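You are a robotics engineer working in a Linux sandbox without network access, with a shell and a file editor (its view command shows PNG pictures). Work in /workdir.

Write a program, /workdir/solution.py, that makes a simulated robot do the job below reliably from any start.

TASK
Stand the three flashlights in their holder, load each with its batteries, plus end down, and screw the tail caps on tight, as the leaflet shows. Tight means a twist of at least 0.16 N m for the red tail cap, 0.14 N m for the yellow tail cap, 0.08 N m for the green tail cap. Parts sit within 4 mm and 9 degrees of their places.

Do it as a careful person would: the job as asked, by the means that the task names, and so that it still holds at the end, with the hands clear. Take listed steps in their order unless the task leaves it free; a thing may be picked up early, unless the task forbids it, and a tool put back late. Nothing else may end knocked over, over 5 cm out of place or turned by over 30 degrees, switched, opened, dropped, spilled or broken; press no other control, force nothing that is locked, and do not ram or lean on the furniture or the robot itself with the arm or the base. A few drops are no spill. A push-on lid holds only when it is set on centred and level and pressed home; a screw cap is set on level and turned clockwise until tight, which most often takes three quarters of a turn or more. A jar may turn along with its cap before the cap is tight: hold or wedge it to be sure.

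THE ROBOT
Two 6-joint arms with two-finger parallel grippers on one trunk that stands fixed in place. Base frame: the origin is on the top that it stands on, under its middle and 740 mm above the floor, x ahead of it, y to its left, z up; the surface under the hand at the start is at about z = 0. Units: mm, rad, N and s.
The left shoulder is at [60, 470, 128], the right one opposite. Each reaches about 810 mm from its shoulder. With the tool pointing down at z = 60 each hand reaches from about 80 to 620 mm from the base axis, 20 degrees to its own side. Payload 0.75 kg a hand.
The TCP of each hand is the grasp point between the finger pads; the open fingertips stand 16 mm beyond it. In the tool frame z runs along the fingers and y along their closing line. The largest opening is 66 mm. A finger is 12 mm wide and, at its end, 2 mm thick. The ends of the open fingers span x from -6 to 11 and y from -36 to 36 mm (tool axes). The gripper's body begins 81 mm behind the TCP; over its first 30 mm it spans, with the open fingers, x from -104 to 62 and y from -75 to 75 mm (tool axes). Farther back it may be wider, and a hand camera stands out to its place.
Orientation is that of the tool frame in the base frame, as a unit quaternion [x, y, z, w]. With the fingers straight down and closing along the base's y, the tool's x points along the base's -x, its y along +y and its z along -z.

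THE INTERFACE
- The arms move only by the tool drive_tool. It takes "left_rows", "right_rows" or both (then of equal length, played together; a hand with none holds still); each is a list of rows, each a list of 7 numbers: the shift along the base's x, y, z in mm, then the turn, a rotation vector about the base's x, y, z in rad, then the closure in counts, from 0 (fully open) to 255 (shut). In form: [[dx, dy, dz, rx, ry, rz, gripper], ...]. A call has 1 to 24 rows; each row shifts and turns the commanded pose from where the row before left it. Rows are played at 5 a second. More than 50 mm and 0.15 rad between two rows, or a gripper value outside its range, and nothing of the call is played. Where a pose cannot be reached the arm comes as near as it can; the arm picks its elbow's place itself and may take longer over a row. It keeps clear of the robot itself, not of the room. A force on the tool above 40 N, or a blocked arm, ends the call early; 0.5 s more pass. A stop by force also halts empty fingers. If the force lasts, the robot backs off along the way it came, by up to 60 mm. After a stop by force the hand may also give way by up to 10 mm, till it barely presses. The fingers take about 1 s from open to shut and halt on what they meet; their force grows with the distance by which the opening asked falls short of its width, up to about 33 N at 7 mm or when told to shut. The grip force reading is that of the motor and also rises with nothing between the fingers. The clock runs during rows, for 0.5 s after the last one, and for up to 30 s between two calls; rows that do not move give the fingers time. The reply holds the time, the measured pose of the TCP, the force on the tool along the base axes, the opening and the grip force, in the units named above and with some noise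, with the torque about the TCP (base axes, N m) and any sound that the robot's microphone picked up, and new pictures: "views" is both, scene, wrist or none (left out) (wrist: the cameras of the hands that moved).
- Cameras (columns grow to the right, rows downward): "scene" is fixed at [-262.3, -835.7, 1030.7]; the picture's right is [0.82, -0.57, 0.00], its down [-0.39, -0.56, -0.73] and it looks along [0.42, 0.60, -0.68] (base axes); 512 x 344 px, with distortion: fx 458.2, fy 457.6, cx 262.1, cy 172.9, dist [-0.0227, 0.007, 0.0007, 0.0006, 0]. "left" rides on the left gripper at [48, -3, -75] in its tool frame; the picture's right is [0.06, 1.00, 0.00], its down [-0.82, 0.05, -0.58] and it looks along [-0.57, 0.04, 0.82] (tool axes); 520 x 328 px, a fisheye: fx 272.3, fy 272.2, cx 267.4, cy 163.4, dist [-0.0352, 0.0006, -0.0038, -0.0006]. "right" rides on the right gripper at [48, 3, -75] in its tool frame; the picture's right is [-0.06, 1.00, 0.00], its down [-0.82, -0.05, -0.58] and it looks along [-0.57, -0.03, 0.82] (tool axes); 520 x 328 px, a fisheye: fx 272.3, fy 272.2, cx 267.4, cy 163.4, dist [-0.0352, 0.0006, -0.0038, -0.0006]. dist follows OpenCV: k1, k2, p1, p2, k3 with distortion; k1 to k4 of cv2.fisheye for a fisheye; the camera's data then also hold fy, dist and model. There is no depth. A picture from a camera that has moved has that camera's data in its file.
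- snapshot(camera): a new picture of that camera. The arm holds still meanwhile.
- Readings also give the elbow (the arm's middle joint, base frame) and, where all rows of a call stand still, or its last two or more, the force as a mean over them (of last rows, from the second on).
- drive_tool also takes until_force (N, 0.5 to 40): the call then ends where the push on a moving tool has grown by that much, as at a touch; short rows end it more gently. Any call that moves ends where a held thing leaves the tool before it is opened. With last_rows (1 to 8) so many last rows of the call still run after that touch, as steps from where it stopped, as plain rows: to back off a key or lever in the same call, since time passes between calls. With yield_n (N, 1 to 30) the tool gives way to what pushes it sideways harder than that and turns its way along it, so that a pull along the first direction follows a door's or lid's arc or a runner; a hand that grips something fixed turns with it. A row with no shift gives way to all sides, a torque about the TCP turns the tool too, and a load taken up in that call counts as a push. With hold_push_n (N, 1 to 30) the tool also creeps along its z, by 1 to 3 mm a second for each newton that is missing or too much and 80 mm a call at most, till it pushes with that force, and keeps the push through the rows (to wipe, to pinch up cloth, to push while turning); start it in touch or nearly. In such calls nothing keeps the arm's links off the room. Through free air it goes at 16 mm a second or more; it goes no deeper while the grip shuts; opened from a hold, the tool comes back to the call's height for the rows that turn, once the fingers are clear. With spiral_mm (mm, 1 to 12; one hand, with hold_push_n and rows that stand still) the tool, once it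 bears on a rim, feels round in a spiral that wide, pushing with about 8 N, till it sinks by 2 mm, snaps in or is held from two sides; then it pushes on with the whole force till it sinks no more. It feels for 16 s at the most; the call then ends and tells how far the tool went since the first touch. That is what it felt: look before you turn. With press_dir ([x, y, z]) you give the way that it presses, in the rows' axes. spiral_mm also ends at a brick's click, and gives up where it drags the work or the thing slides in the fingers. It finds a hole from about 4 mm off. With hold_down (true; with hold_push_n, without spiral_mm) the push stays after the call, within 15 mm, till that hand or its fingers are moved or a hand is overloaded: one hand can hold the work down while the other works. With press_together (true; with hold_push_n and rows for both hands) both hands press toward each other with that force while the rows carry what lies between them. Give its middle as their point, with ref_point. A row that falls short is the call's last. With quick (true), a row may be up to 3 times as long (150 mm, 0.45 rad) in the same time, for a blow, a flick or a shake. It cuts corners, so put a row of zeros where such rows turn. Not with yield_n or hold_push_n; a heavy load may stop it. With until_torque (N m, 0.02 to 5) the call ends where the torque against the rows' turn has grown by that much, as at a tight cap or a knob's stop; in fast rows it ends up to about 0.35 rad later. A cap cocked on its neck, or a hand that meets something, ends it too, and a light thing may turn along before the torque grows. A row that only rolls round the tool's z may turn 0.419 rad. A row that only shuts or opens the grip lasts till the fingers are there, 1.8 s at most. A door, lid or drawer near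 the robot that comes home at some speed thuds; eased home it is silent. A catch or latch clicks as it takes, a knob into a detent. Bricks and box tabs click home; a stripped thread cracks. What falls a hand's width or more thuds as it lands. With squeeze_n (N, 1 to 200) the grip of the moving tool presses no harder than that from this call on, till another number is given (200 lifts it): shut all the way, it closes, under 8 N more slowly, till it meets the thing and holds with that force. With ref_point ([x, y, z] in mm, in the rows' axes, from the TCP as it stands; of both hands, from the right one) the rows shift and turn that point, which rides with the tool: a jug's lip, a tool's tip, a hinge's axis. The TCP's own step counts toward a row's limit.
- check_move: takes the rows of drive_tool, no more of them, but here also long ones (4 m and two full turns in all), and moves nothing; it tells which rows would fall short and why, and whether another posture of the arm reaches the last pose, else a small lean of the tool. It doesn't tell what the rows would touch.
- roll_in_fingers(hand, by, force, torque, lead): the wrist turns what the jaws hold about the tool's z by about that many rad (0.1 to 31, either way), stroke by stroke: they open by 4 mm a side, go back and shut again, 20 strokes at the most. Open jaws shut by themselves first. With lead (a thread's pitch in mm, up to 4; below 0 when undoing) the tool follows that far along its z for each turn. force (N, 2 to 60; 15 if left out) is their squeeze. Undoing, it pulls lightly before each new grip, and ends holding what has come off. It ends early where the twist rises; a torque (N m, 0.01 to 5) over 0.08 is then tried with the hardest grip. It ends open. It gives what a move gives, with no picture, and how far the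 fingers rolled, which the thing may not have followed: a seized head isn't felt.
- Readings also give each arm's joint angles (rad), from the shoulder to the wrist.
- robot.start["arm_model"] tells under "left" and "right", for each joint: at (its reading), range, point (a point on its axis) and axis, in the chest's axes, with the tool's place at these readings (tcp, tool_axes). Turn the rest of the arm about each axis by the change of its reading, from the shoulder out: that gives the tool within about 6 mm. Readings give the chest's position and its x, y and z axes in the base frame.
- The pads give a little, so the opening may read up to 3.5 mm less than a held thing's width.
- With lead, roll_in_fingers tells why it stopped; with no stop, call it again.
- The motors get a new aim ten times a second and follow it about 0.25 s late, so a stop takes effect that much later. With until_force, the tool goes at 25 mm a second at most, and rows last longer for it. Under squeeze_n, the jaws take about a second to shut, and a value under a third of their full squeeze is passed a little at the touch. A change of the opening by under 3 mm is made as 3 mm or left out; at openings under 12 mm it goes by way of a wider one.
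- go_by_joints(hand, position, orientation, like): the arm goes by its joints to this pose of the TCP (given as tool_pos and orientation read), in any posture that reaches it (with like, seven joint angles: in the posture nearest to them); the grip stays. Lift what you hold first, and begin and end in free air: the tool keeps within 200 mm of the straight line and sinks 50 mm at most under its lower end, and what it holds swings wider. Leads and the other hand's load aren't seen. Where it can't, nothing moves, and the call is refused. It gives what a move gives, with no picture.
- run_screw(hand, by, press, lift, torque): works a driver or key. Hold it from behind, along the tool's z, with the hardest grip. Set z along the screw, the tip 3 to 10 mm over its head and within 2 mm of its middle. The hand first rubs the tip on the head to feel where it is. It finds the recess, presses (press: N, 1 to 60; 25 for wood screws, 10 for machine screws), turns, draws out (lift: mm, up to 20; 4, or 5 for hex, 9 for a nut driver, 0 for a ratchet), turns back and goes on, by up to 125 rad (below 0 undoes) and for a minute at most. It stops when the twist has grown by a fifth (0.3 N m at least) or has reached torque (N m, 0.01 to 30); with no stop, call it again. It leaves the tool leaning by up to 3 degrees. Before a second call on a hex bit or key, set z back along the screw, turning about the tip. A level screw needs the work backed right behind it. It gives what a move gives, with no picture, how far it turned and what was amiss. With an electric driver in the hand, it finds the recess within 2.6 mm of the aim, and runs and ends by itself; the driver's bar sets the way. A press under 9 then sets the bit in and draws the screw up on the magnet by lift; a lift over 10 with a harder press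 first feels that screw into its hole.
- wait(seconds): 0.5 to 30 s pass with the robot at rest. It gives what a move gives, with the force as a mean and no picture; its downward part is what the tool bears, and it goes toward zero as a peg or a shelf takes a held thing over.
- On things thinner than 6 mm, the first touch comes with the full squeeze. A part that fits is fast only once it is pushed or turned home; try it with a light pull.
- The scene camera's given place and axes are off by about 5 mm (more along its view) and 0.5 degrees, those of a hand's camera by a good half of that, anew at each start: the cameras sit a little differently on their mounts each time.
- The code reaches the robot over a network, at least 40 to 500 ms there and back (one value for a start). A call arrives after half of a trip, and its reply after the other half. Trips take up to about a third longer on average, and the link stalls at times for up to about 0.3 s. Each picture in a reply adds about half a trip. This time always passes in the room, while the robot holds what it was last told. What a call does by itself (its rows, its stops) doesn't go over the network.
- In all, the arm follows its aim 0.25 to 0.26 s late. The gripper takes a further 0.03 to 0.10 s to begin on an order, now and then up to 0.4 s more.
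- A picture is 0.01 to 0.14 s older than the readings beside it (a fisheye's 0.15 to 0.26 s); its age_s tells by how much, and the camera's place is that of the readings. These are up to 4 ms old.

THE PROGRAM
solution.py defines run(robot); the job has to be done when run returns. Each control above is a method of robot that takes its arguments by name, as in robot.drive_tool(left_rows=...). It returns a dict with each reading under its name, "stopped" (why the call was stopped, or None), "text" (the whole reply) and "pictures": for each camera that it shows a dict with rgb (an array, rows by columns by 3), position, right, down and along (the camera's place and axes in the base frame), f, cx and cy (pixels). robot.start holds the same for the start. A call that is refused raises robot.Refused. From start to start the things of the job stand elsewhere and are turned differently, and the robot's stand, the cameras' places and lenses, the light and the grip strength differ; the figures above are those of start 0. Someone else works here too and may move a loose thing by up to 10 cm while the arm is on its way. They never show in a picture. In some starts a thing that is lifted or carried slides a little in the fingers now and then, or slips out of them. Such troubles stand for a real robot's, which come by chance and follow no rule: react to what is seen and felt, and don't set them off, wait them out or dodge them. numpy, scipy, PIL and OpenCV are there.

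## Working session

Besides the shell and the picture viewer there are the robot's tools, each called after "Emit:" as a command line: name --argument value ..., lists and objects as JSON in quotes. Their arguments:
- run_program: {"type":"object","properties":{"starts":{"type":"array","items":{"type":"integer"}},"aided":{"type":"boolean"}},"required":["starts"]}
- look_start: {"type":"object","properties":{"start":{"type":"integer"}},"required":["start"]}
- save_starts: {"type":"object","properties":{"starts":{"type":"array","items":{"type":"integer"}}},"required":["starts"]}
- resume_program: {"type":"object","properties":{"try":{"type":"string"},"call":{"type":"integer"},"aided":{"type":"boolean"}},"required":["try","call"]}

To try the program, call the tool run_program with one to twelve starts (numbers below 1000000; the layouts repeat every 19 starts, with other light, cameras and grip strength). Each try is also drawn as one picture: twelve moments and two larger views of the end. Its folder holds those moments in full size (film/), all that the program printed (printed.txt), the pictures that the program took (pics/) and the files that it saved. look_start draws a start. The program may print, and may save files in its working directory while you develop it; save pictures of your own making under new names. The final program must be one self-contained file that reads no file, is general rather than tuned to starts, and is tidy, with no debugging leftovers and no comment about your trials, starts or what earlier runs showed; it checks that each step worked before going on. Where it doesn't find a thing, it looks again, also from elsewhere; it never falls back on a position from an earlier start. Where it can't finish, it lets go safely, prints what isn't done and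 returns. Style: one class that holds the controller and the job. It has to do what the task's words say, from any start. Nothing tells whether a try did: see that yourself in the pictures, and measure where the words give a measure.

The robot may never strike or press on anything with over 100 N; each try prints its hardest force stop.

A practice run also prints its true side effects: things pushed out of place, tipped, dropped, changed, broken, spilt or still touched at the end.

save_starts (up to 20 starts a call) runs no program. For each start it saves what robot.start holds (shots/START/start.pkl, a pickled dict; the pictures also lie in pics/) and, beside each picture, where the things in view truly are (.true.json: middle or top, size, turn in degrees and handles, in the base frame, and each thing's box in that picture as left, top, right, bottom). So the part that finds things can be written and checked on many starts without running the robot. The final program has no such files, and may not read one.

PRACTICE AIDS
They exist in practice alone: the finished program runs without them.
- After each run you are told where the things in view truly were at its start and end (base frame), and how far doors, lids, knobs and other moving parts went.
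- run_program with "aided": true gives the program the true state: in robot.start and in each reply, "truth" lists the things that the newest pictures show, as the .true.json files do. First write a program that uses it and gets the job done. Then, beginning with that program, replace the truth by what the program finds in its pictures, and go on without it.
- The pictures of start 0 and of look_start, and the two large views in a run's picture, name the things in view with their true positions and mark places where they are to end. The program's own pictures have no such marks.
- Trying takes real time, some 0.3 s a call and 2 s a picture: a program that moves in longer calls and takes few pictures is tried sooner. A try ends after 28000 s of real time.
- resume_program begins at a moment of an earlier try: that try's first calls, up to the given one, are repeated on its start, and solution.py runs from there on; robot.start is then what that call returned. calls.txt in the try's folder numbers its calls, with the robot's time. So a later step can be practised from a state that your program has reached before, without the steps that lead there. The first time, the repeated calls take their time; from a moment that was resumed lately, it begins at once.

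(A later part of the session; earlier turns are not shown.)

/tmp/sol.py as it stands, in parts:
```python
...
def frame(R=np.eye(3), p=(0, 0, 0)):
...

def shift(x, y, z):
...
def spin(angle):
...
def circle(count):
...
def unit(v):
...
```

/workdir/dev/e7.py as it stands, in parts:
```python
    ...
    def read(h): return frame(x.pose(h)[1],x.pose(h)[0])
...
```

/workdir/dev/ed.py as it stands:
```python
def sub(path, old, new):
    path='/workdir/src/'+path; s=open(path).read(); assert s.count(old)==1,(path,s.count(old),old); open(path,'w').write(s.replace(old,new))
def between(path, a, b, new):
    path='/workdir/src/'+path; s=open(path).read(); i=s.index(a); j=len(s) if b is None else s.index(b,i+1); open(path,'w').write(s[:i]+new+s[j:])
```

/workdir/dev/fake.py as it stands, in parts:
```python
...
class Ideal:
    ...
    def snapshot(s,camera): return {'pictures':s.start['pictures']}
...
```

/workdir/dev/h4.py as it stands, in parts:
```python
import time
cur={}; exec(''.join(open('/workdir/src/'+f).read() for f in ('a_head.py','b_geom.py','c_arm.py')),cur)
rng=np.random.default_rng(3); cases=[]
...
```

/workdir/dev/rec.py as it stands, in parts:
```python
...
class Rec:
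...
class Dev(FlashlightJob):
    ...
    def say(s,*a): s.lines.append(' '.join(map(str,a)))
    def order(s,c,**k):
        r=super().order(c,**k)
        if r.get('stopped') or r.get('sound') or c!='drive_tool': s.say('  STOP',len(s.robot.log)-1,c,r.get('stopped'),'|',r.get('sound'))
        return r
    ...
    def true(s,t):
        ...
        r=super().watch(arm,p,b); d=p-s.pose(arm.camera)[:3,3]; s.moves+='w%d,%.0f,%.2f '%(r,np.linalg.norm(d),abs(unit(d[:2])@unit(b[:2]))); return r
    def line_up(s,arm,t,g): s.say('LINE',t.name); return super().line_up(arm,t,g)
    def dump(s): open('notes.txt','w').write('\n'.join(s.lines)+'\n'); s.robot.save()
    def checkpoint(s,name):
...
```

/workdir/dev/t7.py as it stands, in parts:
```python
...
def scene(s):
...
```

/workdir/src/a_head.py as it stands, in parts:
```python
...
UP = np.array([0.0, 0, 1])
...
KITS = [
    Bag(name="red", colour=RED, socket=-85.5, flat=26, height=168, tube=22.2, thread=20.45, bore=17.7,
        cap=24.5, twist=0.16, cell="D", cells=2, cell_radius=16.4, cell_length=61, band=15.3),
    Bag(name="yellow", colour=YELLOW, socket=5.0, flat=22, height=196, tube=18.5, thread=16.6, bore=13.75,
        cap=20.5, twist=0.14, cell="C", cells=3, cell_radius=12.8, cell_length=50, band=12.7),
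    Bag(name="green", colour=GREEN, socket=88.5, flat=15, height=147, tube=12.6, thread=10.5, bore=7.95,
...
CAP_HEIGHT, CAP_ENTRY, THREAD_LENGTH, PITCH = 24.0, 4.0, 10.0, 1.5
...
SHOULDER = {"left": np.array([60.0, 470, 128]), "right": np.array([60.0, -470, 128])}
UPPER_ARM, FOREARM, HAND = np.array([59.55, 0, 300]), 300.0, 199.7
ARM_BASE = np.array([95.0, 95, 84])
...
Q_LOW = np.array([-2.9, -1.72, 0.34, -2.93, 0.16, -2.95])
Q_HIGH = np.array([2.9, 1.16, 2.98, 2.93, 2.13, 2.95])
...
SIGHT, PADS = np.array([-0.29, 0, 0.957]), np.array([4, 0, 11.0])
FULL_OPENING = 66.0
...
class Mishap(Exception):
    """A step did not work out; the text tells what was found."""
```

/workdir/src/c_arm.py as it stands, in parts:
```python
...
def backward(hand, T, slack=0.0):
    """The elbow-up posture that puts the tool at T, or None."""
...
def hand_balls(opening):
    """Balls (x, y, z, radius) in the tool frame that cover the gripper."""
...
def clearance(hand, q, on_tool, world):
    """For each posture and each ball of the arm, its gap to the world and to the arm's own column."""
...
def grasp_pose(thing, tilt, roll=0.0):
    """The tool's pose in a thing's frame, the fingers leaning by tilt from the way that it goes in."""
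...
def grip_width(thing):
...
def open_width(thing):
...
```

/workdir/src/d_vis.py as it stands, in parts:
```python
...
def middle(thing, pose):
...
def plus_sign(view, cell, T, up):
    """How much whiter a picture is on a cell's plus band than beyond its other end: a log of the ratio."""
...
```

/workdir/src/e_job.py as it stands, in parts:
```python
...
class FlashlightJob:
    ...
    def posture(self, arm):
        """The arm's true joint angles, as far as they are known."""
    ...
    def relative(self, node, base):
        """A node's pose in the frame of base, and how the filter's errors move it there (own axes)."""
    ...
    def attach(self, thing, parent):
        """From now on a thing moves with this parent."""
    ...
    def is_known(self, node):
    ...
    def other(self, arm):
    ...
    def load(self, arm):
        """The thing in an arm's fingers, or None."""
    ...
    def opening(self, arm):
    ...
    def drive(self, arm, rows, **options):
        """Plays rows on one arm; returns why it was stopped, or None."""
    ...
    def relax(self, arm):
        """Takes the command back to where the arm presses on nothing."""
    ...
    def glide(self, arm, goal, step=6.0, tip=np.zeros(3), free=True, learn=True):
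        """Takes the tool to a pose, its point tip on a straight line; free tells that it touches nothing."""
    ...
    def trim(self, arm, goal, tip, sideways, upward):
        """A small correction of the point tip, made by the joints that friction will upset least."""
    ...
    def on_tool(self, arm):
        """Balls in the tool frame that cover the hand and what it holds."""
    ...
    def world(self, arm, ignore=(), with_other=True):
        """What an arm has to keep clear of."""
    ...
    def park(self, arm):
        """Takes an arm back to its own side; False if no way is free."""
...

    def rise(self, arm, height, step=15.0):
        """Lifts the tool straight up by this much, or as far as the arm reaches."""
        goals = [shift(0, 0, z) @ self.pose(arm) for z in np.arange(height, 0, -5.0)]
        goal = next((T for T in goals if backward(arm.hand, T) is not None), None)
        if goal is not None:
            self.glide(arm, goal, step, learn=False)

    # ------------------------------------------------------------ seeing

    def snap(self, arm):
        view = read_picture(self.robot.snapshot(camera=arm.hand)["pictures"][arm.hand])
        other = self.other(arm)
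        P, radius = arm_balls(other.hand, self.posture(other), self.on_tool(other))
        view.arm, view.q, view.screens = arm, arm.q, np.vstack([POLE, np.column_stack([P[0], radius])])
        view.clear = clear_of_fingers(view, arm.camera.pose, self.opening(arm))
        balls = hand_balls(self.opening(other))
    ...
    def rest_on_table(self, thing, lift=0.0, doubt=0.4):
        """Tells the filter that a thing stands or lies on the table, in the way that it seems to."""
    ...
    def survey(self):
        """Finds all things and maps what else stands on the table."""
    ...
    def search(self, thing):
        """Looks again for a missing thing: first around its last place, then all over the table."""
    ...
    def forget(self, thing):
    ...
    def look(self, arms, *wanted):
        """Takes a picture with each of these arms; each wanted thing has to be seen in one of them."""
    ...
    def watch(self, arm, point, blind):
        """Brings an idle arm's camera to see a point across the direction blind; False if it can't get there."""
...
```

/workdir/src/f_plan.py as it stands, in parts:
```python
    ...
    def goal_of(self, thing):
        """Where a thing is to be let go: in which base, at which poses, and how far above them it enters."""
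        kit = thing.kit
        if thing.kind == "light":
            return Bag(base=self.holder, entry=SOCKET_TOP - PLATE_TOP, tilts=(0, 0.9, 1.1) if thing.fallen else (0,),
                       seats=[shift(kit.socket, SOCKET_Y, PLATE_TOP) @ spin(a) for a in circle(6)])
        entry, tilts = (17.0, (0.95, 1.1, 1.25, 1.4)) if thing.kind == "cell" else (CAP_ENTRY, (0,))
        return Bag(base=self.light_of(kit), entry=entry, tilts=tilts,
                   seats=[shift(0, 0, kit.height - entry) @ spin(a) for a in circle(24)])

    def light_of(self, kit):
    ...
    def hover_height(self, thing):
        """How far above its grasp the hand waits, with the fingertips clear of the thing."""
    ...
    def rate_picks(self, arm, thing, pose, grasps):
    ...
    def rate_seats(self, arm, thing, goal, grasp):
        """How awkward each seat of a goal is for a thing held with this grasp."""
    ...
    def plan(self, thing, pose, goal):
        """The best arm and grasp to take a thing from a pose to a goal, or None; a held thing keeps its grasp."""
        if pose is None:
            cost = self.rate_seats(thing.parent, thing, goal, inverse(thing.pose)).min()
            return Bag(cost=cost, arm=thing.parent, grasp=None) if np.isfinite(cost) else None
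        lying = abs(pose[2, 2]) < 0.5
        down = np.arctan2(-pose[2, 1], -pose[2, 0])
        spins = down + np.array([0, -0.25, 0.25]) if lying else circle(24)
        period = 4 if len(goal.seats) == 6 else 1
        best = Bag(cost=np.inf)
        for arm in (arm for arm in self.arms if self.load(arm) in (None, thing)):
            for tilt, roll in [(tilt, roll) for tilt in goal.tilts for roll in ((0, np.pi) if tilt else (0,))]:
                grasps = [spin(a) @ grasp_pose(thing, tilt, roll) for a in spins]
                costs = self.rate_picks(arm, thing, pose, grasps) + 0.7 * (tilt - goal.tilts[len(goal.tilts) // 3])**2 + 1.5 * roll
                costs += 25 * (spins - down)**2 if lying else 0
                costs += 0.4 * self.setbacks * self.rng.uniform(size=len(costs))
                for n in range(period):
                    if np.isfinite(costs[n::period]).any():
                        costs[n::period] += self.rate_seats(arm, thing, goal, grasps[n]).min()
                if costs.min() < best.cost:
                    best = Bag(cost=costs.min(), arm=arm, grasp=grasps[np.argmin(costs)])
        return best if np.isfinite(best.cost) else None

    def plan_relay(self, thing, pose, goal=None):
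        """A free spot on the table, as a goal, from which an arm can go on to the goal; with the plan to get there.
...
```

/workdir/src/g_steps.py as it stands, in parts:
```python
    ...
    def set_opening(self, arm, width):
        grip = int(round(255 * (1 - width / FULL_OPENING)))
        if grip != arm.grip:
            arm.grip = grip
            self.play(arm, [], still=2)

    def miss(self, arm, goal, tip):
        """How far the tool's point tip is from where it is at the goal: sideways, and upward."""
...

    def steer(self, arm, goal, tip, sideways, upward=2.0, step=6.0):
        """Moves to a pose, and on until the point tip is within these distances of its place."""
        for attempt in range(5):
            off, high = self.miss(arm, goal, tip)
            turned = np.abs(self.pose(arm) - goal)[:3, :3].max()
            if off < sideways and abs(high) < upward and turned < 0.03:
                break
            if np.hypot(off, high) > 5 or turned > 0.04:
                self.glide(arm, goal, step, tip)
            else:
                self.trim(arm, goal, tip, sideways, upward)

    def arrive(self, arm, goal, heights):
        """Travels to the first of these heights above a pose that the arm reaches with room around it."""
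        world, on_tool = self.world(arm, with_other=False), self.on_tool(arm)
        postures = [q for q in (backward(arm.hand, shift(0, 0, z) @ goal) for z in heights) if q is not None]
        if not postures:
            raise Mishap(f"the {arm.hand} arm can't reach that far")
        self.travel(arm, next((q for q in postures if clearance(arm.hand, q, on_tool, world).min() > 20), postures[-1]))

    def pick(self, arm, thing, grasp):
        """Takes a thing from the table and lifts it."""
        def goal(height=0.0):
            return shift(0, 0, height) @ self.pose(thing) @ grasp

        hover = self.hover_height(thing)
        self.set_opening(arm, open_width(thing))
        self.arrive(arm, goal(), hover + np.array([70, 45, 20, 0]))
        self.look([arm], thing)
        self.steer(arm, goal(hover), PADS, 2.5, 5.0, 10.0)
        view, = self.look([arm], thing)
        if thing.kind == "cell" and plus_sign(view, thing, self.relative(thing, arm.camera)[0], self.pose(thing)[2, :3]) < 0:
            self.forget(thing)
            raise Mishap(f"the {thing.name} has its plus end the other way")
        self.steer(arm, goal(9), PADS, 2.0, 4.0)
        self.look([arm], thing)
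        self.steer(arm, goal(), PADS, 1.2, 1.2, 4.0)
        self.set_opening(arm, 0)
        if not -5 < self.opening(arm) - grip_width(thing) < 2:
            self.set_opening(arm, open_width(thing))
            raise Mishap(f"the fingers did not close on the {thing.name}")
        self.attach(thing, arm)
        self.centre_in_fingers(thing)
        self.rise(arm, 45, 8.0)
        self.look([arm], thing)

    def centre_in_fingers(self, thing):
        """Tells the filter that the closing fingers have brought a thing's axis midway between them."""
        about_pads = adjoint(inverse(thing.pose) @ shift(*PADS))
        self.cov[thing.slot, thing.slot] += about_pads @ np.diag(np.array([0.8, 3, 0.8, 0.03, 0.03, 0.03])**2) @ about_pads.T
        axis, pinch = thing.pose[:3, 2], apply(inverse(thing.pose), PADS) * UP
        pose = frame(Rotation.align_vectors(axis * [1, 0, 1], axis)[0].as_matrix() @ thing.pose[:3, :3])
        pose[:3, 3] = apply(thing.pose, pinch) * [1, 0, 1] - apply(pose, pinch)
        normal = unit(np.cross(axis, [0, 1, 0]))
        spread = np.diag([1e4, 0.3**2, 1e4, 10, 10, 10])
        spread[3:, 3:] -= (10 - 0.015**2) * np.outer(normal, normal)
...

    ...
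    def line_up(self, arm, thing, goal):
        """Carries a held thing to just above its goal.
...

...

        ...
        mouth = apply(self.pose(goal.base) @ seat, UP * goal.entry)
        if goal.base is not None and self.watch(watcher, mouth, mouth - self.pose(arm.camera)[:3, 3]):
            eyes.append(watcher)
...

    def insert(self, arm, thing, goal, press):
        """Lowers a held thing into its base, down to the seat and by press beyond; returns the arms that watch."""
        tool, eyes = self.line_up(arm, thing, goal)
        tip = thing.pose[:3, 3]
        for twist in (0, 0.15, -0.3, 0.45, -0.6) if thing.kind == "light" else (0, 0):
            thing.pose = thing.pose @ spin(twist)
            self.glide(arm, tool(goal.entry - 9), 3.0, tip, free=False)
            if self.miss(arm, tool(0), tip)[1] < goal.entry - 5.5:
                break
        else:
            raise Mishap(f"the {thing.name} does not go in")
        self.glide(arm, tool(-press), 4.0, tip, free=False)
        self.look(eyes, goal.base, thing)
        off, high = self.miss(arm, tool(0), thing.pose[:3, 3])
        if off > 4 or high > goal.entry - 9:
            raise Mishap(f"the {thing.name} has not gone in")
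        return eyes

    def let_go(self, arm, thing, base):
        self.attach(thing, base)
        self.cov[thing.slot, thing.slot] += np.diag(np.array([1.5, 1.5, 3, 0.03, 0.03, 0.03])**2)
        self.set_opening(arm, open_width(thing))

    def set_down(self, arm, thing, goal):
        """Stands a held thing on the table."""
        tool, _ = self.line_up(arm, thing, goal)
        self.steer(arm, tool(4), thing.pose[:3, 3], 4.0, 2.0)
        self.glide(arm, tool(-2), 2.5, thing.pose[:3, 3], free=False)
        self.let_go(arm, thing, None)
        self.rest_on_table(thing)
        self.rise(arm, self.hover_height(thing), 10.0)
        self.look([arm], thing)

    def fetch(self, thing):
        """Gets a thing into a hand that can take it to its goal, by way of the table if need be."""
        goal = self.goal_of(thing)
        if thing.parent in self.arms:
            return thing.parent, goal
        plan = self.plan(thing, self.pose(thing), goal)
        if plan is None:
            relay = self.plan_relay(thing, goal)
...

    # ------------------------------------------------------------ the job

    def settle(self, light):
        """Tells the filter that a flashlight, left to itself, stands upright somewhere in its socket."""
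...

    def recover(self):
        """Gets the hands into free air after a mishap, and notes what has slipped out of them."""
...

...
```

```bash
cd /workdir/dev && python - <<'E'
from ed import *
between('g_steps.py','    def steer(','    def arrive(','''    def steer(self, arm, goal, tip, sideways, upward=2.0, step=6.0):
        """Moves to a pose, and on until the point tip is within these distances of its place."""
        bias, stalls = arm.free_bias, 0
        for _ in range(5):
            off, high = self.miss(arm, goal, tip)
            turned = np.abs(self.pose(arm) - goal)[:3, :3].max()
            if off < sideways and abs(high) < upward and turned < 0.03:
                break
            if np.hypot(off, high) > 5 or turned > 0.04:
                self.glide(arm, goal, step, tip)
                stalls += np.hypot(*self.miss(arm, goal, tip)) > max(5, 0.85 * np.hypot(off, high))
            else:
                self.trim(arm, goal, tip, sideways, upward)
            if stalls == 2:
                arm.free_bias = bias
                raise Mishap(f"the {arm.hand} arm is held up")

''')
between('g_steps.py','    def pick(','    def centre_in_fingers(','''    def take_hold(self, arm, thing, grasp):
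        """Brings the open hand down on a thing, under the eye of its camera, and grips it."""
        def goal(height=0.0):
            return shift(0, 0, height) @ self.pose(thing) @ grasp

        hover = self.hover_height(thing)
        self.set_opening(arm, open_width(thing))
        self.arrive(arm, goal(), hover + np.array([70, 45, 20, 0]))
        self.look([arm], thing)
        self.steer(arm, goal(hover), PADS, 2.5, 5.0, 10.0)
        view, = self.look([arm], thing)
        if thing.kind == "cell" and plus_sign(view, thing, self.relative(thing, arm.camera)[0], self.pose(thing)[2, :3]) < 0:
            self.forget(thing)
            raise Mishap(f"the {thing.name} has its plus end the other way")
        self.steer(arm, goal(9), PADS, 2.0, 4.0)
        self.look([arm], thing)
        for height in (0.0, 2.0, 3.5):
            self.steer(arm, goal(height), PADS, 1.2, 1.2, 4.0)
            self.set_opening(arm, 0)
            excess = self.opening(arm) - grip_width(thing)
            if -5 < excess < 1.5:
                return
            self.set_opening(arm, open_width(thing))
            if excess < 0:
                break
        raise Mishap(f"the fingers did not close on the {thing.name}")

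    def pick(self, arm, thing, grasp):
        """Takes a thing from the table and lifts it."""
        self.take_hold(arm, thing, grasp)
        self.attach(thing, arm)
        self.centre_in_fingers(thing)
        self.rise(arm, 45, 8.0)
        self.look([arm], thing)

''')
sub('g_steps.py',"if goal.base is not None and self.watch(","if goal.base is not None and self.load(watcher) is None and self.watch(")
between('g_steps.py','    def insert(','    # ------------------------------------------------------------ the job','''    def insert(self, arm, thing, goal, press):
        """Lowers a held thing into its base, down to the seat and by press beyond; returns the arms that watch."""
        tool, eyes = self.line_up(arm, thing, goal)
        tip = thing.pose[:3, 3]
        for twist in {"light": (0, 0.15, -0.3, 0.45, -0.6), "cell": (0, 0), "cap": ()}[thing.kind]:
            thing.pose = thing.pose @ spin(twist)
            self.glide(arm, tool(goal.entry - 9), 3.0, tip, free=False)
            if self.miss(arm, tool(0), tip)[1] < goal.entry - 5.5:
                break
        if self.miss(arm, tool(0), tip)[1] < goal.entry - 5.5 or thing.kind == "cap":
            self.glide(arm, tool(-press), 3.0, tip, free=False)
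            self.look(eyes, goal.base, thing)
            off, high = self.miss(arm, tool(0), thing.pose[:3, 3])
            if off < 4 and high < max(goal.entry - 9, 2.2):
                return eyes
        raise Mishap(f"the {thing.name} does not go in")

    def let_go(self, arm, thing, base):
        self.relax(arm)
        self.attach(thing, base)
        self.cov[thing.slot, thing.slot] += np.diag(np.array([1.5, 1.5, 3, 0.03, 0.03, 0.03])**2)
        self.set_opening(arm, open_width(thing))

    def set_down(self, arm, thing, goal):
        """Puts a held thing on the table."""
        tool, _ = self.line_up(arm, thing, goal)
        self.steer(arm, tool(4), thing.pose[:3, 3], 4.0, 2.0)
        self.glide(arm, shift(0, 0, -2) @ tool(0), 2.5, thing.pose[:3, 3], free=False)
        self.let_go(arm, thing, None)
        self.rest_on_table(thing)
        thing.fallen = abs(thing.pose[2, 2]) < 0.5
        self.rise(arm, self.hover_height(thing), 10.0)
        self.look([arm], thing)

    def fetch(self, thing):
        """Gets a thing into a hand that can take it to its goal, by way of the table if need be."""
        goal = self.goal_of(thing)
        for _ in range(3):
            pose = None if thing.parent in self.arms else self.pose(thing)
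            direct = self.plan(thing, pose, goal)
            relay = direct is None and self.plan_relay(thing, pose, goal)
            if not (direct or relay):
                break
            plan = direct or relay.plan
            if pose is not None:
                self.pick(plan.arm, thing, plan.grasp)
            if direct:
                return plan.arm, goal
            self.set_down(plan.arm, thing, relay.goal)
        raise Mishap(f"no way was found to handle the {thing.name}")

    def roll(self, arm, end, step, lead=0.0, **options):
        """Turns the last joint to the angle end, advancing by lead for each turn; returns why it was stopped."""
        angle, axis = end - arm.q[5], arm.command[:3, 2]
        count = 1 + int(abs(angle) / step)
        return self.drive(arm, [np.concatenate([axis * lead / 2 / np.pi, axis]) * angle / count] * count, **options)

    def roll_range(self, arm, ignore):
        """The angles between which the last joint can turn from where it is, the hand touching nothing."""
        angles = np.linspace(Q_LOW[5], Q_HIGH[5], 41) * 0.95
        q = np.column_stack([np.tile(self.posture(arm)[:5], (len(angles), 1)), angles])
        balls = hand_balls(grip_width(ignore[0]) + 16)
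        gap = clearance(arm.hand, q, balls, self.world(arm, ignore)).min(1)
        if (gap < np.minimum(clearance(arm.hand, q, balls, self.world(arm, ignore, False)).min(1), 25) - 1).any():
            self.park(self.other(arm))
            gap = clearance(arm.hand, q, balls, self.world(arm, ignore)).min(1)
        now = np.argmin(np.abs(angles - arm.q[5]))
        runs = ndimage.label(gap >= min(4, gap[now]))[0]
        return angles[runs == runs[now]][[0, -1]]

''')
between('g_steps.py','    def recover(',None,'''    def regrip(self, arm, cap, angle):
        """Lets go of a cap, turns the last joint back to this angle and grips the cap again."""
        self.relax(arm)
        self.set_opening(arm, grip_width(cap) + 16)
        self.roll(arm, angle, 0.14)
        for _ in range(3):
            self.look([arm], cap.parent, cap)
            held = self.relative(arm, cap)[0]
            goal = self.pose(cap) @ spin(np.arctan2(-held[1, 0], -held[0, 0])) @ grasp_pose(cap, 0)
            off, high = self.miss(arm, goal, PADS)
            if off < 1.5 and abs(high) < 3:
                break
            self.steer(arm, goal, PADS, 1.0, 2.0, 4.0)
        self.set_opening(arm, 0)
        if abs(self.opening(arm) - grip_width(cap) + 1.5) > 3:
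            raise Mishap(f"the fingers did not close on the {cap.name}")

    def recover(self):
        """Gets the hands into free air after a mishap, and notes what has slipped out of them."""
        for arm in self.arms:
            thing = self.load(arm)
            if thing is not None and self.opening(arm) < grip_width(thing) - 8:
                thing.fallen = True
                self.forget(thing)
            self.relax(arm)
            if self.load(arm) is None and arm.grip == 255 and self.opening(arm) > 5:
                self.set_opening(arm, min(self.opening(arm) + 16, FULL_OPENING))
            if clearance(arm.hand, self.posture(arm), self.on_tool(arm), self.world(arm, with_other=False)).min() < 20:
                self.rise(arm, 45, 8.0)
        for light in self.things:
            if light.kind == "light" and light.done and self.is_known(light):
                self.settle(light)

    def attempt(self, action, *arguments):
        """Does something; after a mishap it says so, gets the hands clear and returns False."""
        for n, (call, given) in enumerate([(action, arguments)] + [(self.recover, ())] * 2):
            try:
                call(*given)
                return n == 0
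            except (Mishap, self.robot.Refused) as mishap:
                self.note(f"{mishap}")
        return False

    def carry_out(self, step, thing):
        """Does one step of the job, trying again after a mishap; if it has to give up, it puts the thing down."""
        def begin():
            for needed in (self.holder, thing):
                if not self.is_known(needed):
                    self.search(needed)
            step(thing)

        def put_away():
            relay = self.plan_relay(thing, None)
            if relay is None:
                raise Mishap(f"no place was found for the {thing.name}")
            self.set_down(relay.plan.arm, thing, relay.goal)

        for self.setbacks in range(10):
            if self.setbacks < 7 and not thing.done:
                self.attempt(begin)
            elif thing.parent in self.arms:
                self.attempt(put_away)

    def note(self, text):
        print(text)
''')
sub('e_job.py',"self.glide(arm, goal, step, learn=False)","self.glide(arm, goal, step, learn=False)")
E
cat > x2.py <<'E'
def cap_test(j,cap):
    light=j.light_of(cap.kit)
    if cap.parent is light:
        plan=j.plan(cap,j.pose(cap),j.goal_of(cap)); arm=plan.arm; j.take_hold(arm,cap,plan.grasp)
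    else:
        arm, goal = j.fetch(cap)
        j.insert(arm,cap,goal,3.0); j.attach(cap,light)
    h=arm.hand
    def tr(tag,snap=True):
        if snap: j.robot.snapshot(camera=h)
        a,b,c=j.true(cap),j.true(light),j.true(j.holder); r=j.reading; qc=backward(h,arm.command,0.5)
        j.say('   TRUE',tag,a and (a['centre'],a['yaw'],a['tilt']),b and (b['yaw'],b['tilt']),c and (c['centre'],c['yaw']),'F',r[h+'_contact_force'],r[h+'_moment'],'q6 %.3f lag %.3f'%(arm.q[5],qc[5]-arm.q[5]),'z %.1f'%cap.pose[2,3],r[h+'_opening'])
    tr('on'); j.checkpoint('on_'+cap.kit.name); total=0
    for stroke in range(12):
        low,high=j.roll_range(arm,[cap,light]); j.say('   RANGE %.2f %.2f'%(low,high))
        if high-arm.q[5]<1.0: j.regrip(arm,cap,low); tr('regrip')
        q0=arm.q[5]; stopped=j.roll(arm,high,0.1,PITCH,until_torque=cap.kit.twist); d=arm.q[5]-q0; total+=d
        cap.pose=cap.pose@shift(0,0,-PITCH*d/2/np.pi); tr('stroke %.2f'%total)
        if stopped:
            j.relax(arm); tr('relaxed')
            if high-arm.q[5]<1.5: j.regrip(arm,cap,low); tr('regrip')
            q0=arm.q[5]; stopped=j.roll(arm,q0+1.0,0.03,PITCH,until_torque=1.5*cap.kit.twist); d=arm.q[5]-q0; total+=d; tr('again %.2f'%total)
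            if stopped and d<0.6: break
    j.relax(arm); tr('relaxed'); j.checkpoint('tight_'+cap.kit.name)
    if cap.kit.name=='yellow':
        if high-arm.q[5]<1.5: j.regrip(arm,cap,low)
        axis=arm.command[:3,2]
        for k in range(14):
            j.drive(arm,[np.concatenate([[0,0,0],axis])*0.02]*2+[np.zeros(6)]*2); tr('more')
    j.let_go(arm,cap,light); cap.done=True
    j.rise(arm,45,10.0); j.look([arm],cap)
def run(robot):
    j=Dev(Rec(robot)); j.note=lambda t:(print(t),j.say('MISHAP',t))
    try:
        j.survey()
        for k in (2,0,1): j.carry_out(j.stand_light,j.light_of(KITS[k]))
        j.checkpoint('lights')
        for t in j.things:
            if t.kind=='cell': j.carry_out(j.load_cell,t)
        j.checkpoint('cells')
        for k in (2,0,1): j.carry_out(lambda t:cap_test(j,t),next(t for t in j.things if t.kind=='cap' and t.kit is KITS[k]))
    finally: j.dump()
E
python - <<'E'
s=open('rec.py').read()
s=s.replace("if r.get('stopped') or r.get('sound') or c!='drive_tool': s.say('  STOP',len(s.robot.log)-1,c,r.get('stopped'),'|',r.get('sound'))",
"if r.get('stopped') or 'heard' in r['text'] or c!='drive_tool': s.say('  STOP',len(s.robot.log)-1,c,r.get('stopped'),'|',[x for x in r['text'].split('\\n') if 'heard' in x])")
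s=s.replace("    def line_up(s,arm,t,g)","    def relax(s,arm): super().relax(arm); s.moves+='rlx '\n    def line_up(s,arm,t,g)")
open('rec.py','w').write(s)
E
cd .. && python dev/build.py rec.py x2.py && python -c "import solution" && cat dev/fake.py dev/t7.py
```

```text
from lib import *
class Ideal:
    """kinematic stand-in for the robot"""
    def __init__(s,start):
        s.start=start; s.T={h:frame(Rotation.from_quat(start[h+'_orientation']).as_matrix(),start[h+'_tool_pos']) for h in HANDS}; s.n=0; s.rows=0; s.op={h:66. for h in HANDS}
    def reply(s):
        r={'stopped':None,'time':s.rows/5+s.n}
        for h in HANDS: r[h+'_tool_pos']=s.T[h][:3,3].copy(); r[h+'_orientation']=Rotation.from_matrix(s.T[h][:3,:3]).as_quat(); r[h+'_opening']=s.op[h]
        return r
    def drive_tool(s,**k):
        s.n+=1
        for h in HANDS:
            for row in k.get(h+'_rows',[]):
                s.rows+=1; assert np.linalg.norm(row[:3])<50 and np.linalg.norm(row[3:6])<0.15
                s.T[h]=frame(Rotation.from_rotvec(row[3:6]).as_matrix()@s.T[h][:3,:3],s.T[h][:3,3]+row[:3])
        return s.reply()
    def snapshot(s,camera): return {'pictures':s.start['pictures']}
if __name__=='__main__':
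  for n in range(19):
    t=time.time(); r=Ideal(pickle.load(open(f'shots/{n}/start.pkl','rb'))); j=FlashlightJob(r)
    for a in j.arms: a.band=a.band*0+1e-4; j.rise(a,290-j.pose(a)[2,3])
    j.park(j.arms[0]); j.take_survey(); print(n,r.n,r.rows,round(time.time()-t,1))
from lib import *
from lay import truth
from sv import tname
class R: pass
LEAF={1:(618,-9,-92),4:None}
def scene(s):
    r=R(); r.start=pickle.load(open(f'shots/{s}/start.pkl','rb')); j=FlashlightJob(r); T=truth(s); used=[]
    for t in j.things:
        g=next((x for x in T if x['name']==tname(t) and not any(x is u for u in used)),None)
        if g is None: continue
        used.append(g); a=np.radians(g['yaw'])
        t.pose=shift(*g['centre'])@(spin(a+np.pi/2)@frame(turn(1,np.pi/2)) if t.kind=='cell' else spin(a))@shift(0,0,-t.length/2)
    pts=map_points(); taken=np.zeros(MAP_SHAPE[:2],bool)
    L=[x for x in T if 'leaflet' in x['name']]
    c,a=(L[0]['centre'],L[0]['yaw']) if L else ({6:(554,-190,0),10:(543,-91,0)}.get(s,(max(x['centre'][0] for x in T if abs(x['centre'][1])<300)+150,-100,0)),-90)
    d=np.abs(apply(inverse(shift(*c)@spin(np.radians(a))),pts)); taken|=(d[...,0]<220)&(d[...,1]<108)
    ymax=max(x['centre'][1] for x in T if 'cell' in x['name'] or 'cap' in x['name'] or x['name'].endswith('flashlight'))
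    taken|=(pts[...,1]>max(ymax+130,360))&(pts[...,0]>200); taken|=pts[...,0]<-60; taken|=np.hypot(pts[...,0],pts[...,1])<50
    j.bare=~taken
    for t in j.known():
        if t.kind=='cell': j.bare&=np.linalg.norm(pts-middle(t,t.pose),axis=-1)>45
    for p in SHOULDER.values(): j.bare&=np.linalg.norm((pts-p)[...,:2],axis=-1)>115
    depth=np.cumsum(taken&(pts[...,0]>400),axis=0)*MAP_STEP; j.field=distance_field(taken*np.clip(50+2.2*depth,95,280))
    for a in j.arms: a.q=PARKED*MIRROR[a.hand]
    return j
if __name__=='__main__':
  for s in map(int,sys.argv[1:]):
    j=scene(s); t0=time.time(); out=[]
    for t in [j.light_of(KITS[k]) for k in (2,0,1)]+[t for t in j.things if t.kind=='cell']+[t for t in j.things if t.kind=='cap']:
        if t.pose is None: continue
        g=j.goal_of(t); p=j.plan(t,t.pose,g); txt=(t.name[0]+t.kind[0] if t.kind!='cell' else t.kit.cell)+':'
        if p is None and t.kind!='cell':
            r=j.plan_relay(t,g)
            if r: txt+=f'[{r.plan.arm.hand[0]} {r.plan.tilt} {r.plan.roll:.0f} {r.plan.cost:.1f}]'; t.pose=r.goal.seats[0]; p=j.plan(t,t.pose,g)
        txt+=f'{p.arm.hand[0]}{p.cost:.1f}'+(f'/{p.tilt}' if p.tilt else '')+('f' if p.roll else '') if p else 'NONE'
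        out.append(txt); t.parent,t.pose=g.base,g.seats[0]@shift(0,0,-40*(t.kind=='cell'))
    print(s,' '.join(out),round(time.time()-t0),flush=True)
```

```bash
cd /workdir && python - <<'E'
s=open('dev/t7.py').read()
a=s.index("        if p is None and t.kind!='cell':"); b=s.index("        out.append(txt)")
s=s[:a]+'''        if p is None:
            r=j.plan_relay(t,t.pose,g)
            if r: txt+=f'[{r.plan.arm.hand[0]} {r.plan.cost:.1f}]'; t.pose=r.goal.seats[0]; p=j.plan(t,t.pose,g)
        txt+=f'{p.arm.hand[0]}{p.cost:.1f}' if p else 'NONE'
'''+s[b:]
s=s.replace("+[t for t in j.things if t.kind=='cap']:","+[t for k in (2,0,1) for t in j.things if t.kind=='cap' and t.kit is KITS[k]]:")
open('dev/t7.py','w').write(s)
E
cat dev/lib.py; (timeout 550 python dev/t7.py 0 1 2 3 4 5 6 7 8 9 > /tmp/a.txt 2>&1 &); timeout 550 python dev/t7.py 10 11 12 13 14 15 16 17 18; sleep 5; cat /tmp/a.txt
```

```text
import sys,pickle,json,glob,time
exec(''.join(open('/workdir/src/'+f).read() for f in sorted(__import__('os').listdir('/workdir/src')) if f.endswith('.py')))
np.set_printoptions(suppress=True,linewidth=200,precision=2)
def show(ims,name='v/a.png',cols=2,f=1.5):
    ims=[cv2.resize(np.ascontiguousarray(i),None,fx=f,fy=f,interpolation=cv2.INTER_CUBIC) for i in ims]
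    h=max(i.shape[0] for i in ims); w=max(i.shape[1] for i in ims)
    ims=[np.pad(i,((0,h-i.shape[0]),(0,w-i.shape[1]),(0,0))) for i in ims]
    while len(ims)%cols: ims.append(ims[0]*0)
    cv2.imwrite(name,np.vstack([np.hstack(ims[i:i+cols]) for i in range(0,len(ims),cols)])[...,::-1])
10 gl:[l 0.1]r0.1 rl:r0.0 yl:[r 0.1]r0.1 D:l2.7 D:l3.0 C:r2.3 C:r3.5 C:r1.4 AA:l1.8 AA:l1.1 gc:r0.9 rc:l3.3 yc:r1.4 3
11 gl:[l 0.0]r0.0 rl:[r 0.0]l0.0 yl:l0.7 D:l2.5 D:l2.6 C:r2.4 C:r3.3 C:r1.4 AA:l1.7 AA:l0.9 gc:r2.6 rc:l1.4 yc:NONE 8
12 gl:[l 0.0]r0.0 rl:[r 0.0]l0.0 yl:[l 0.1]r0.5 D:l2.5 D:l2.7 C:r2.6 C:r1.6 AA:l1.8 AA:l0.9 gc:r2.7 rc:l1.4 yc:r3.4 9
13 gl:[l 0.1]r0.1 rl:r0.1 yl:r0.2 D:l2.5 D:l2.6 C:r2.3 C:r3.3 C:r1.6 AA:l2.6 AA:l1.6 gc:r1.2 rc:[r 0.9]r1.4 yc:r1.6 7
14 gl:[l 0.0]r0.1 rl:[r 0.0]l0.1 yl:r0.6 D:l2.4 D:l2.7 C:r2.3 C:r3.5 C:r1.9 AA:l1.8 AA:l0.9 gc:r0.9 rc:[r 1.6]l1.6 yc:NONE 10
15 gl:[l 0.0]r0.0 rl:r0.1 yl:[l 0.1]r0.1 D:l2.4 D:l2.7 C:r2.2 C:r3.4 C:r1.2 AA:l3.9 AA:l2.7 gc:r1.2 rc:r2.3 yc:r0.9 5
16 gl:[l 0.0]r0.0 rl:r0.7 yl:l0.9 D:l2.5 D:l2.6 C:r2.4 C:r3.3 C:r1.4 AA:l1.9 AA:l0.9 gc:r0.9 rc:[r 0.9]l1.4 yc:r1.4 5
17 gl:l0.1 rl:[r 0.3]l0.0 yl:l0.1 D:l2.5 D:l2.6 C:r2.2 C:r3.4 C:r1.6 AA:l1.8 AA:l1.0 gc:[r 1.8]l1.0 rc:r1.7 yc:r3.6 6
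18 gl:[l 0.1]r0.0 rl:l0.1 yl:l0.5 D:l2.5 D:l2.8 C:r2.1 C:r3.4 C:r1.4 AA:l1.8 AA:l1.4 gc:r0.9 rc:l1.7 yc:[r 1.1]l2.9 5
0 gl:[l 0.1]r0.0 rl:r1.0 yl:r0.2 D:l2.4 D:l2.6 C:r2.5 C:r3.2 C:r1.4 AA:l3.1 AA:l1.8 gc:[r 1.2]r0.9 rc:l2.1 yc:r1.1 5
1 gl:[r 0.1]r0.0 rl:[r 0.0]l0.0 yl:l0.4 D:l2.5 D:l2.7 C:r2.4 C:r3.2 C:r1.5 AA:l2.0 AA:l1.0 gc:r2.3 rc:l1.4 yc:[r 0.9]l1.4 9
2 gl:[l 0.0]r0.0 rl:[r 0.0]l0.0 yl:[l 0.0]r0.4 D:l2.4 D:l4.8 C:r2.5 C:r3.3 C:r5.1 AA:l2.0 AA:l0.9 gc:r0.9 rc:l1.5 yc:r1.9 6
3 gl:l0.7 rl:r0.1 yl:[l 0.1]r0.1 D:l2.4 D:l2.5 C:r2.2 C:r3.5 C:r1.4 AA:l2.1 AA:l1.0 gc:[l 0.9]r0.9 rc:[l 0.9]r1.7 yc:r1.1 8
4 gl:[l 0.0]r0.0 rl:[r 0.1]l0.0 yl:l0.3 D:l2.5 D:l2.7 C:r2.2 C:r3.4 C:r1.4 AA:l1.9 AA:l1.1 gc:r0.9 rc:l1.4 yc:[r 0.9]l1.5 8
5 gl:[l 0.0]r0.0 rl:[r 0.1]l0.1 yl:r1.7 D:l2.5 D:l3.2 C:r2.3 C:r3.3 C:r1.4 AA:l1.8 AA:l0.9 gc:r1.0 rc:[r 3.2]l1.4 yc:r1.8 7
6 gl:[l 0.6]r0.0 rl:r0.1 yl:r0.2 D:l2.5 D:l2.9 C:r3.1 C:r3.4 C:r1.4 AA:l3.1 AA:l1.9 gc:[l 1.5]r0.9 rc:[l 0.9]r1.5 yc:r0.9 8
7 gl:l0.1 rl:r0.3 yl:l0.4 D:l2.5 D:l2.8 C:r2.6 C:r3.2 C:r1.4 AA:l1.8 AA:l1.0 gc:[r 0.9]l0.9 rc:[l 0.9]r1.4 yc:r1.4 7
```

```bash
cd /workdir && tail -2 /tmp/a.txt; cat > dev/t9.py <<'E'
from t7 import *
for s in map(int,sys.argv[1:]):
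    j=scene(s)
    for t in j.things:
        if t.kind=='light': g=j.goal_of(t); t.parent,t.pose=g.base,g.seats[0]
        if t.kind=='cell': t.pose=None
    t=[t for t in j.things if t.kind=='cap'][1]; g=j.goal_of(t)
    print(s,t.pose[:3,3],j.pose(g.base)[:3,3])
    for arm in j.arms:
        gr=[spin(a)@grasp_pose(t,0) for a in circle(24)]
        print(arm.hand,j.rate_picks(arm,t,t.pose,gr).min(),j.rate_seats(arm,t,g,gr[0]).min())
        T=j.pose(g.base)@g.seats[0]@gr[0]
        print([backward(arm.hand,shift(0,0,z)@T,0.3) for z in (0,20)])
        w=j.world(arm,[t],False); w.floor=-12
        for G in gr[::3]:
            q=backward(arm.hand,t.pose@G,0.3)
            if q is not None: c=clearance(arm.hand,q,hand_balls(65),w)[0]; print('   ',q,c.min(),c.argmin())
E
python dev/t9.py 11 14
```

```text
7 gl:l0.1 rl:r0.3 yl:l0.4 D:l2.5 D:l2.8 C:r2.6 C:r3.2 C:r1.4 AA:l1.8 AA:l1.0 gc:[r 0.9]l0.9 rc:[l 0.9]r1.4 yc:r1.4 7
8 gl:[l 0.0]r0.0 rl:r0.1 yl:[l 0.1]r0.0 D:l2.4 D:l2.6 C:r2.2 C:r3.4 C:r1.4 AA:l1.7 AA:l0.9 gc:r0.9 rc:[l 0.9]r1.4 yc:[r 1.1]r0.9 11
11 [ 167. -100.    0.] [310.97  16.33   9.7 ]
left 0.45143594077899346 inf
[array([-1.07,  0.69,  0.53, -0.  ,  1.92,  0.7 ]), None]
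    [-1.39  0.97  0.69  0.    1.48 -2.24] 19.00000000000003 0
    [-1.39  0.97  0.69  0.    1.48 -3.03] 19.00000000000003 0
    [-1.39  0.97  0.69 -0.    1.48  2.47] 19.00000000000003 0
    [-1.39  0.97  0.69 -0.    1.48  1.69] 19.00000000000003 0
    [-1.39  0.97  0.69 -0.    1.48  0.9 ] 19.00000000000003 0
    [-1.39  0.97  0.69 -0.    1.48  0.12] 19.00000000000003 0
    [-1.39  0.97  0.69  0.    1.48 -0.67] 19.00000000000003 0
    [-1.39  0.97  0.69  0.    1.48 -1.46] 8.669495234868343 41
right 0.4282358344825688 inf
[None, None]
    [ 1.29  0.29  1.91 -0.    0.94  0.43] 18.99999999999997 0
    [ 1.29  0.29  1.91  0.    0.94 -0.35] 18.99999999999997 0
    [ 1.29  0.29  1.91  0.    0.94 -1.14] 18.999999999999968 3
    [ 1.29  0.29  1.91  0.    0.94 -1.92] 18.999999999999968 1
    [ 1.29  0.29  1.91  0.    0.94 -2.71] 18.99999999999997 0
    [ 1.29  0.29  1.91 -0.    0.94  2.79] 18.99999999999997 0
    [ 1.29  0.29  1.91 -0.    0.94  2.  ] 18.999999999999968 0
    [ 1.29  0.29  1.91 -0.    0.94  1.22] 8.669495234868286 41
14 [ 343. -257.    0.] [338.64 -36.27   9.7 ]
left inf inf
[None, None]
right 0.4274551916957779 inf
[array([ 1.  ,  0.66,  0.58, -0.  ,  1.9 ,  2.64]), array([ 1.  ,  0.77,  0.31, -0.  ,  2.06,  2.64])]
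    [ 0.65  0.21  2.04  0.    0.9  -0.05] 19.00000000000003 0
    [ 0.65  0.21  2.04  0.    0.9  -0.84] 12.735679755410118 41
    [ 0.65  0.21  2.04  0.    0.9  -1.62] 19.00000000000003 0
    [ 0.65  0.21  2.04  0.    0.9  -2.41] 19.00000000000003 0
    [ 0.65  0.21  2.04 -0.    0.9   3.09] 19.00000000000003 0
    [ 0.65  0.21  2.04 -0.    0.9   2.3 ] 19.00000000000003 0
    [ 0.65  0.21  2.04 -0.    0.9   1.52] 19.00000000000003 0
    [ 0.65  0.21  2.04 -0.    0.9   0.73] 19.00000000000003 0
```

```bash
cd /workdir/dev && python - <<'E'
from ed import *
between('e_job.py','    def rise(','    # ------------------------------------------------------------ seeing','''    def rise(self, arm, height, step=15.0):
        """Lifts the tool point straight up by this much, or as far as the arm reaches; an empty hand may lean for it."""
        T = self.pose(arm)
        across = unit(np.cross(T[:3, 3] - SHOULDER[arm.hand], UP))
        goals = [frame(Rotation.from_rotvec(lean * across).as_matrix() @ T[:3, :3], T[:3, 3] + z * UP)
                 for z in np.arange(height, 0, -5.0) for lean in ((0,) if self.load(arm) else (0, 0.08, 0.16, 0.25))]
        goal = next((T for T in goals if backward(arm.hand, T) is not None), None)
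        if goal is not None:
            self.glide(arm, goal, step, learn=False)

''')
sub('f_plan.py',"(CAP_ENTRY, (0,))","(CAP_ENTRY, (0, 0.3))")
sub('f_plan.py',"""                costs = self.rate_picks(arm, thing, pose, grasps) + 0.7 * (tilt - goal.tilts[len(goal.tilts) // 3])**2 + 1.5 * roll
                costs += 25 * (spins - down)**2 if lying else 0
""","""                costs = self.rate_picks(arm, thing, pose, grasps) + 0.7 * (tilt - goal.tilts[len(goal.tilts) // 3])**2 + 1.5 * roll
                costs += 25 * (spins - down)**2 if lying else 0.5 * (tilt > 0)
""")
between('g_steps.py','    def regrip(','    def recover(','''    def headroom(self, arm, cap):
        """How far above a cap's middle an arm can hold its tool point with the hand upright."""
        d = middle(cap, self.pose(cap)) - SHOULDER[arm.hand]
        return np.sqrt(max(REACH**2 - d[0]**2 - d[1]**2, 0)) - HAND - d[2]

    def align(self, arm, cap):
        """Centres the open hand on a cap's axis, the cap as deep between the fingers as the arm's reach demands."""
        for _ in range(3):
            self.look([arm], cap.parent, cap)
            held, deeper = self.relative(arm, cap)[0], np.clip(10 - self.headroom(arm, cap), 0, 22)
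            goal = self.pose(cap) @ spin(np.arctan2(-held[1, 0], -held[0, 0])) @ grasp_pose(cap, 0) @ shift(0, 0, deeper)
            off, high = self.miss(arm, goal, PADS)
            if off < 1.5 and abs(high) < 3 and held[2, 2] < -0.999:
                break
            self.steer(arm, goal, PADS, 1.0, 2.0, 4.0)

    def regrip(self, arm, cap):
        """Lets go of a cap, turns the wrist back as far as it goes and grips the cap again; returns the wrist's other end."""
        self.relax(arm)
        self.set_opening(arm, grip_width(cap) + 16)
        if self.relative(arm, cap)[0][2, 2] > -0.995:
            self.align(arm, cap)
        low, high = self.roll_range(arm, cap)
        self.roll(arm, low, 0.14)
        self.align(arm, cap)
        self.set_opening(arm, 0)
        if abs(self.opening(arm) - grip_width(cap) + 1.5) > 3:
            raise Mishap(f"the fingers did not close on the {cap.name}")
        return high

''')
between('g_steps.py','    def roll_range(','    # ------------------------------------------------------------ the job','''    def roll_range(self, arm, cap):
        """The angles between which the last joint can turn from where it is, the hand around a cap touching nothing."""
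        def gaps_at_angles(with_other):
            world = self.world(arm, [cap, cap.parent], with_other)
            return clearance(arm.hand, q, hand_balls(grip_width(cap) + 16), world).min(1)

        angles = np.linspace(Q_LOW[5], Q_HIGH[5], 41) * 0.95
        q = np.column_stack([np.tile(self.posture(arm)[:5], (len(angles), 1)), angles])
        if (gaps_at_angles(True) < np.minimum(gaps_at_angles(False), 25) - 1).any():
            self.park(self.other(arm))
        gap, now = gaps_at_angles(True), np.argmin(np.abs(angles - arm.q[5]))
        runs = ndimage.label(gap >= min(4, gap[now]))[0]
        return angles[runs == runs[now]][[0, -1]]

''')
sub('g_steps.py',"self.set_opening(arm, min(self.opening(arm) + 16, FULL_OPENING))","self.set_opening(arm, self.opening(arm) + 16)")
sub('g_steps.py',"grip = int(round(255 * (1 - width / FULL_OPENING)))","grip = int(round(255 * max(1 - width / FULL_OPENING, 0)))")
sub('a_head.py',"UPPER_ARM, FOREARM, HAND = np.array([59.55, 0, 300]), 300.0, 199.7","UPPER_ARM, FOREARM, HAND, REACH = np.array([59.55, 0, 300]), 300.0, 199.7, 595.0")
E
cat > x2.py <<'E'
def cap_test(j,cap):
    light=j.light_of(cap.kit); arm=None
    if cap.parent is not light:
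        arm, goal = j.fetch(cap)
        j.insert(arm,cap,goal,3.0); j.attach(cap,light)
        if j.headroom(arm,cap)<min(5,j.headroom(j.other(arm),cap)):
            j.let_go(arm,cap,light); j.rise(arm,45,10.0); arm=None
    if arm is None:
        arm=max(j.arms,key=lambda a:j.headroom(a,cap))
        gr=[spin(a)@grasp_pose(cap,t) for t in (0,0.3) for a in circle(24)]
        j.take_hold(arm,cap,gr[np.argmin(j.rate_picks(arm,cap,j.pose(cap),gr))])
    h=arm.hand
    def tr(tag,snap=True):
        if snap: j.robot.snapshot(camera=h)
        a,b,c=j.true(cap),j.true(light),j.true(j.holder); r=j.reading; qc=backward(h,arm.command,0.5)
        j.say('   TRUE',tag,a and (a['centre'],a['yaw'],a['tilt']),b and (b['yaw'],b['tilt']),c and (c['centre'],c['yaw']),'F',r[h+'_contact_force'],r[h+'_moment'],'q6 %.3f lag %.3f'%(arm.q[5],qc[5]-arm.q[5] if qc is not None else 9),'z %.1f'%cap.pose[2,3],r[h+'_opening'])
    tr('on'); j.checkpoint('on_'+cap.kit.name); total=0
    high=j.roll_range(arm,cap)[1] if j.relative(arm,cap)[0][2,2]<-0.995 else -9
    for stroke in range(12):
        if high-arm.q[5]<1.0: high=j.regrip(arm,cap); tr('regrip %.1f'%high)
        q0=arm.q[5]; stopped=j.roll(arm,high,0.1,PITCH,until_torque=cap.kit.twist); d=arm.q[5]-q0; total+=d
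        cap.pose=cap.pose@shift(0,0,-PITCH*d/2/np.pi); tr('stroke %.2f'%total)
        if stopped:
            j.relax(arm); tr('relaxed')
            if high-arm.q[5]<1.5: high=j.regrip(arm,cap); tr('regrip')
            q0=arm.q[5]; stopped=j.roll(arm,q0+1.0,0.03,PITCH,until_torque=1.5*cap.kit.twist); d=arm.q[5]-q0; total+=d; tr('again %.2f'%total)
            if stopped and d<0.6: break
    j.relax(arm); tr('relaxed'); j.checkpoint('tight_'+cap.kit.name)
    if cap.kit.name=='yellow':
        if high-arm.q[5]<1.5: j.regrip(arm,cap)
        axis=arm.command[:3,2]
        for k in range(14):
            j.drive(arm,[np.concatenate([[0,0,0],axis])*0.02]*2+[np.zeros(6)]*2); tr('more')
    j.let_go(arm,cap,light); cap.done=True
    j.rise(arm,45,10.0); j.look([arm],cap)
def run(robot):
    j=Dev(Rec(robot)); j.note=lambda t:(print(t),j.say('MISHAP',t))
    try:
        j.survey()
        for k in (2,0,1): j.carry_out(j.stand_light,j.light_of(KITS[k]))
        j.checkpoint('lights')
        for t in j.things:
            if t.kind=='cell': j.carry_out(j.load_cell,t)
        j.checkpoint('cells')
        for k in (2,0,1): j.carry_out(lambda t:cap_test(j,t),next(t for t in j.things if t.kind=='cap' and t.kit is KITS[k]))
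    finally: j.dump()
E
cd .. && python dev/build.py rec.py x2.py && python dev/t7.py 11 14 2 0
```

```text
11 gl:[l 0.1]r0.0 rl:[r 0.5]l0.0 yl:l0.7 D:l2.5 D:l2.6 C:r2.4 C:r3.3 C:r1.4 AA:l1.7 AA:l0.9 gc:r2.6 rc:l1.4 yc:l1.5 6
14 gl:[l 0.1]r0.1 rl:[r 0.1]l0.1 yl:r0.6 D:l2.4 D:l2.7 C:r2.3 C:r3.5 C:r1.9 AA:l1.8 AA:l0.9 gc:r0.9 rc:[r 2.1]l1.6 yc:r1.6 10
2 gl:[l 0.5]r0.0 rl:[r 0.5]l0.0 yl:[l 0.5]r0.4 D:l2.4 D:l4.8 C:r2.5 C:r3.3 C:r5.1 AA:l2.0 AA:l0.9 gc:r0.9 rc:l1.5 yc:r1.5 6
0 gl:[l 0.6]r0.0 rl:r1.0 yl:r0.2 D:l2.4 D:l2.6 C:r2.5 C:r3.2 C:r1.4 AA:l3.1 AA:l1.8 gc:r2.5 rc:l2.0 yc:r1.1 3
```

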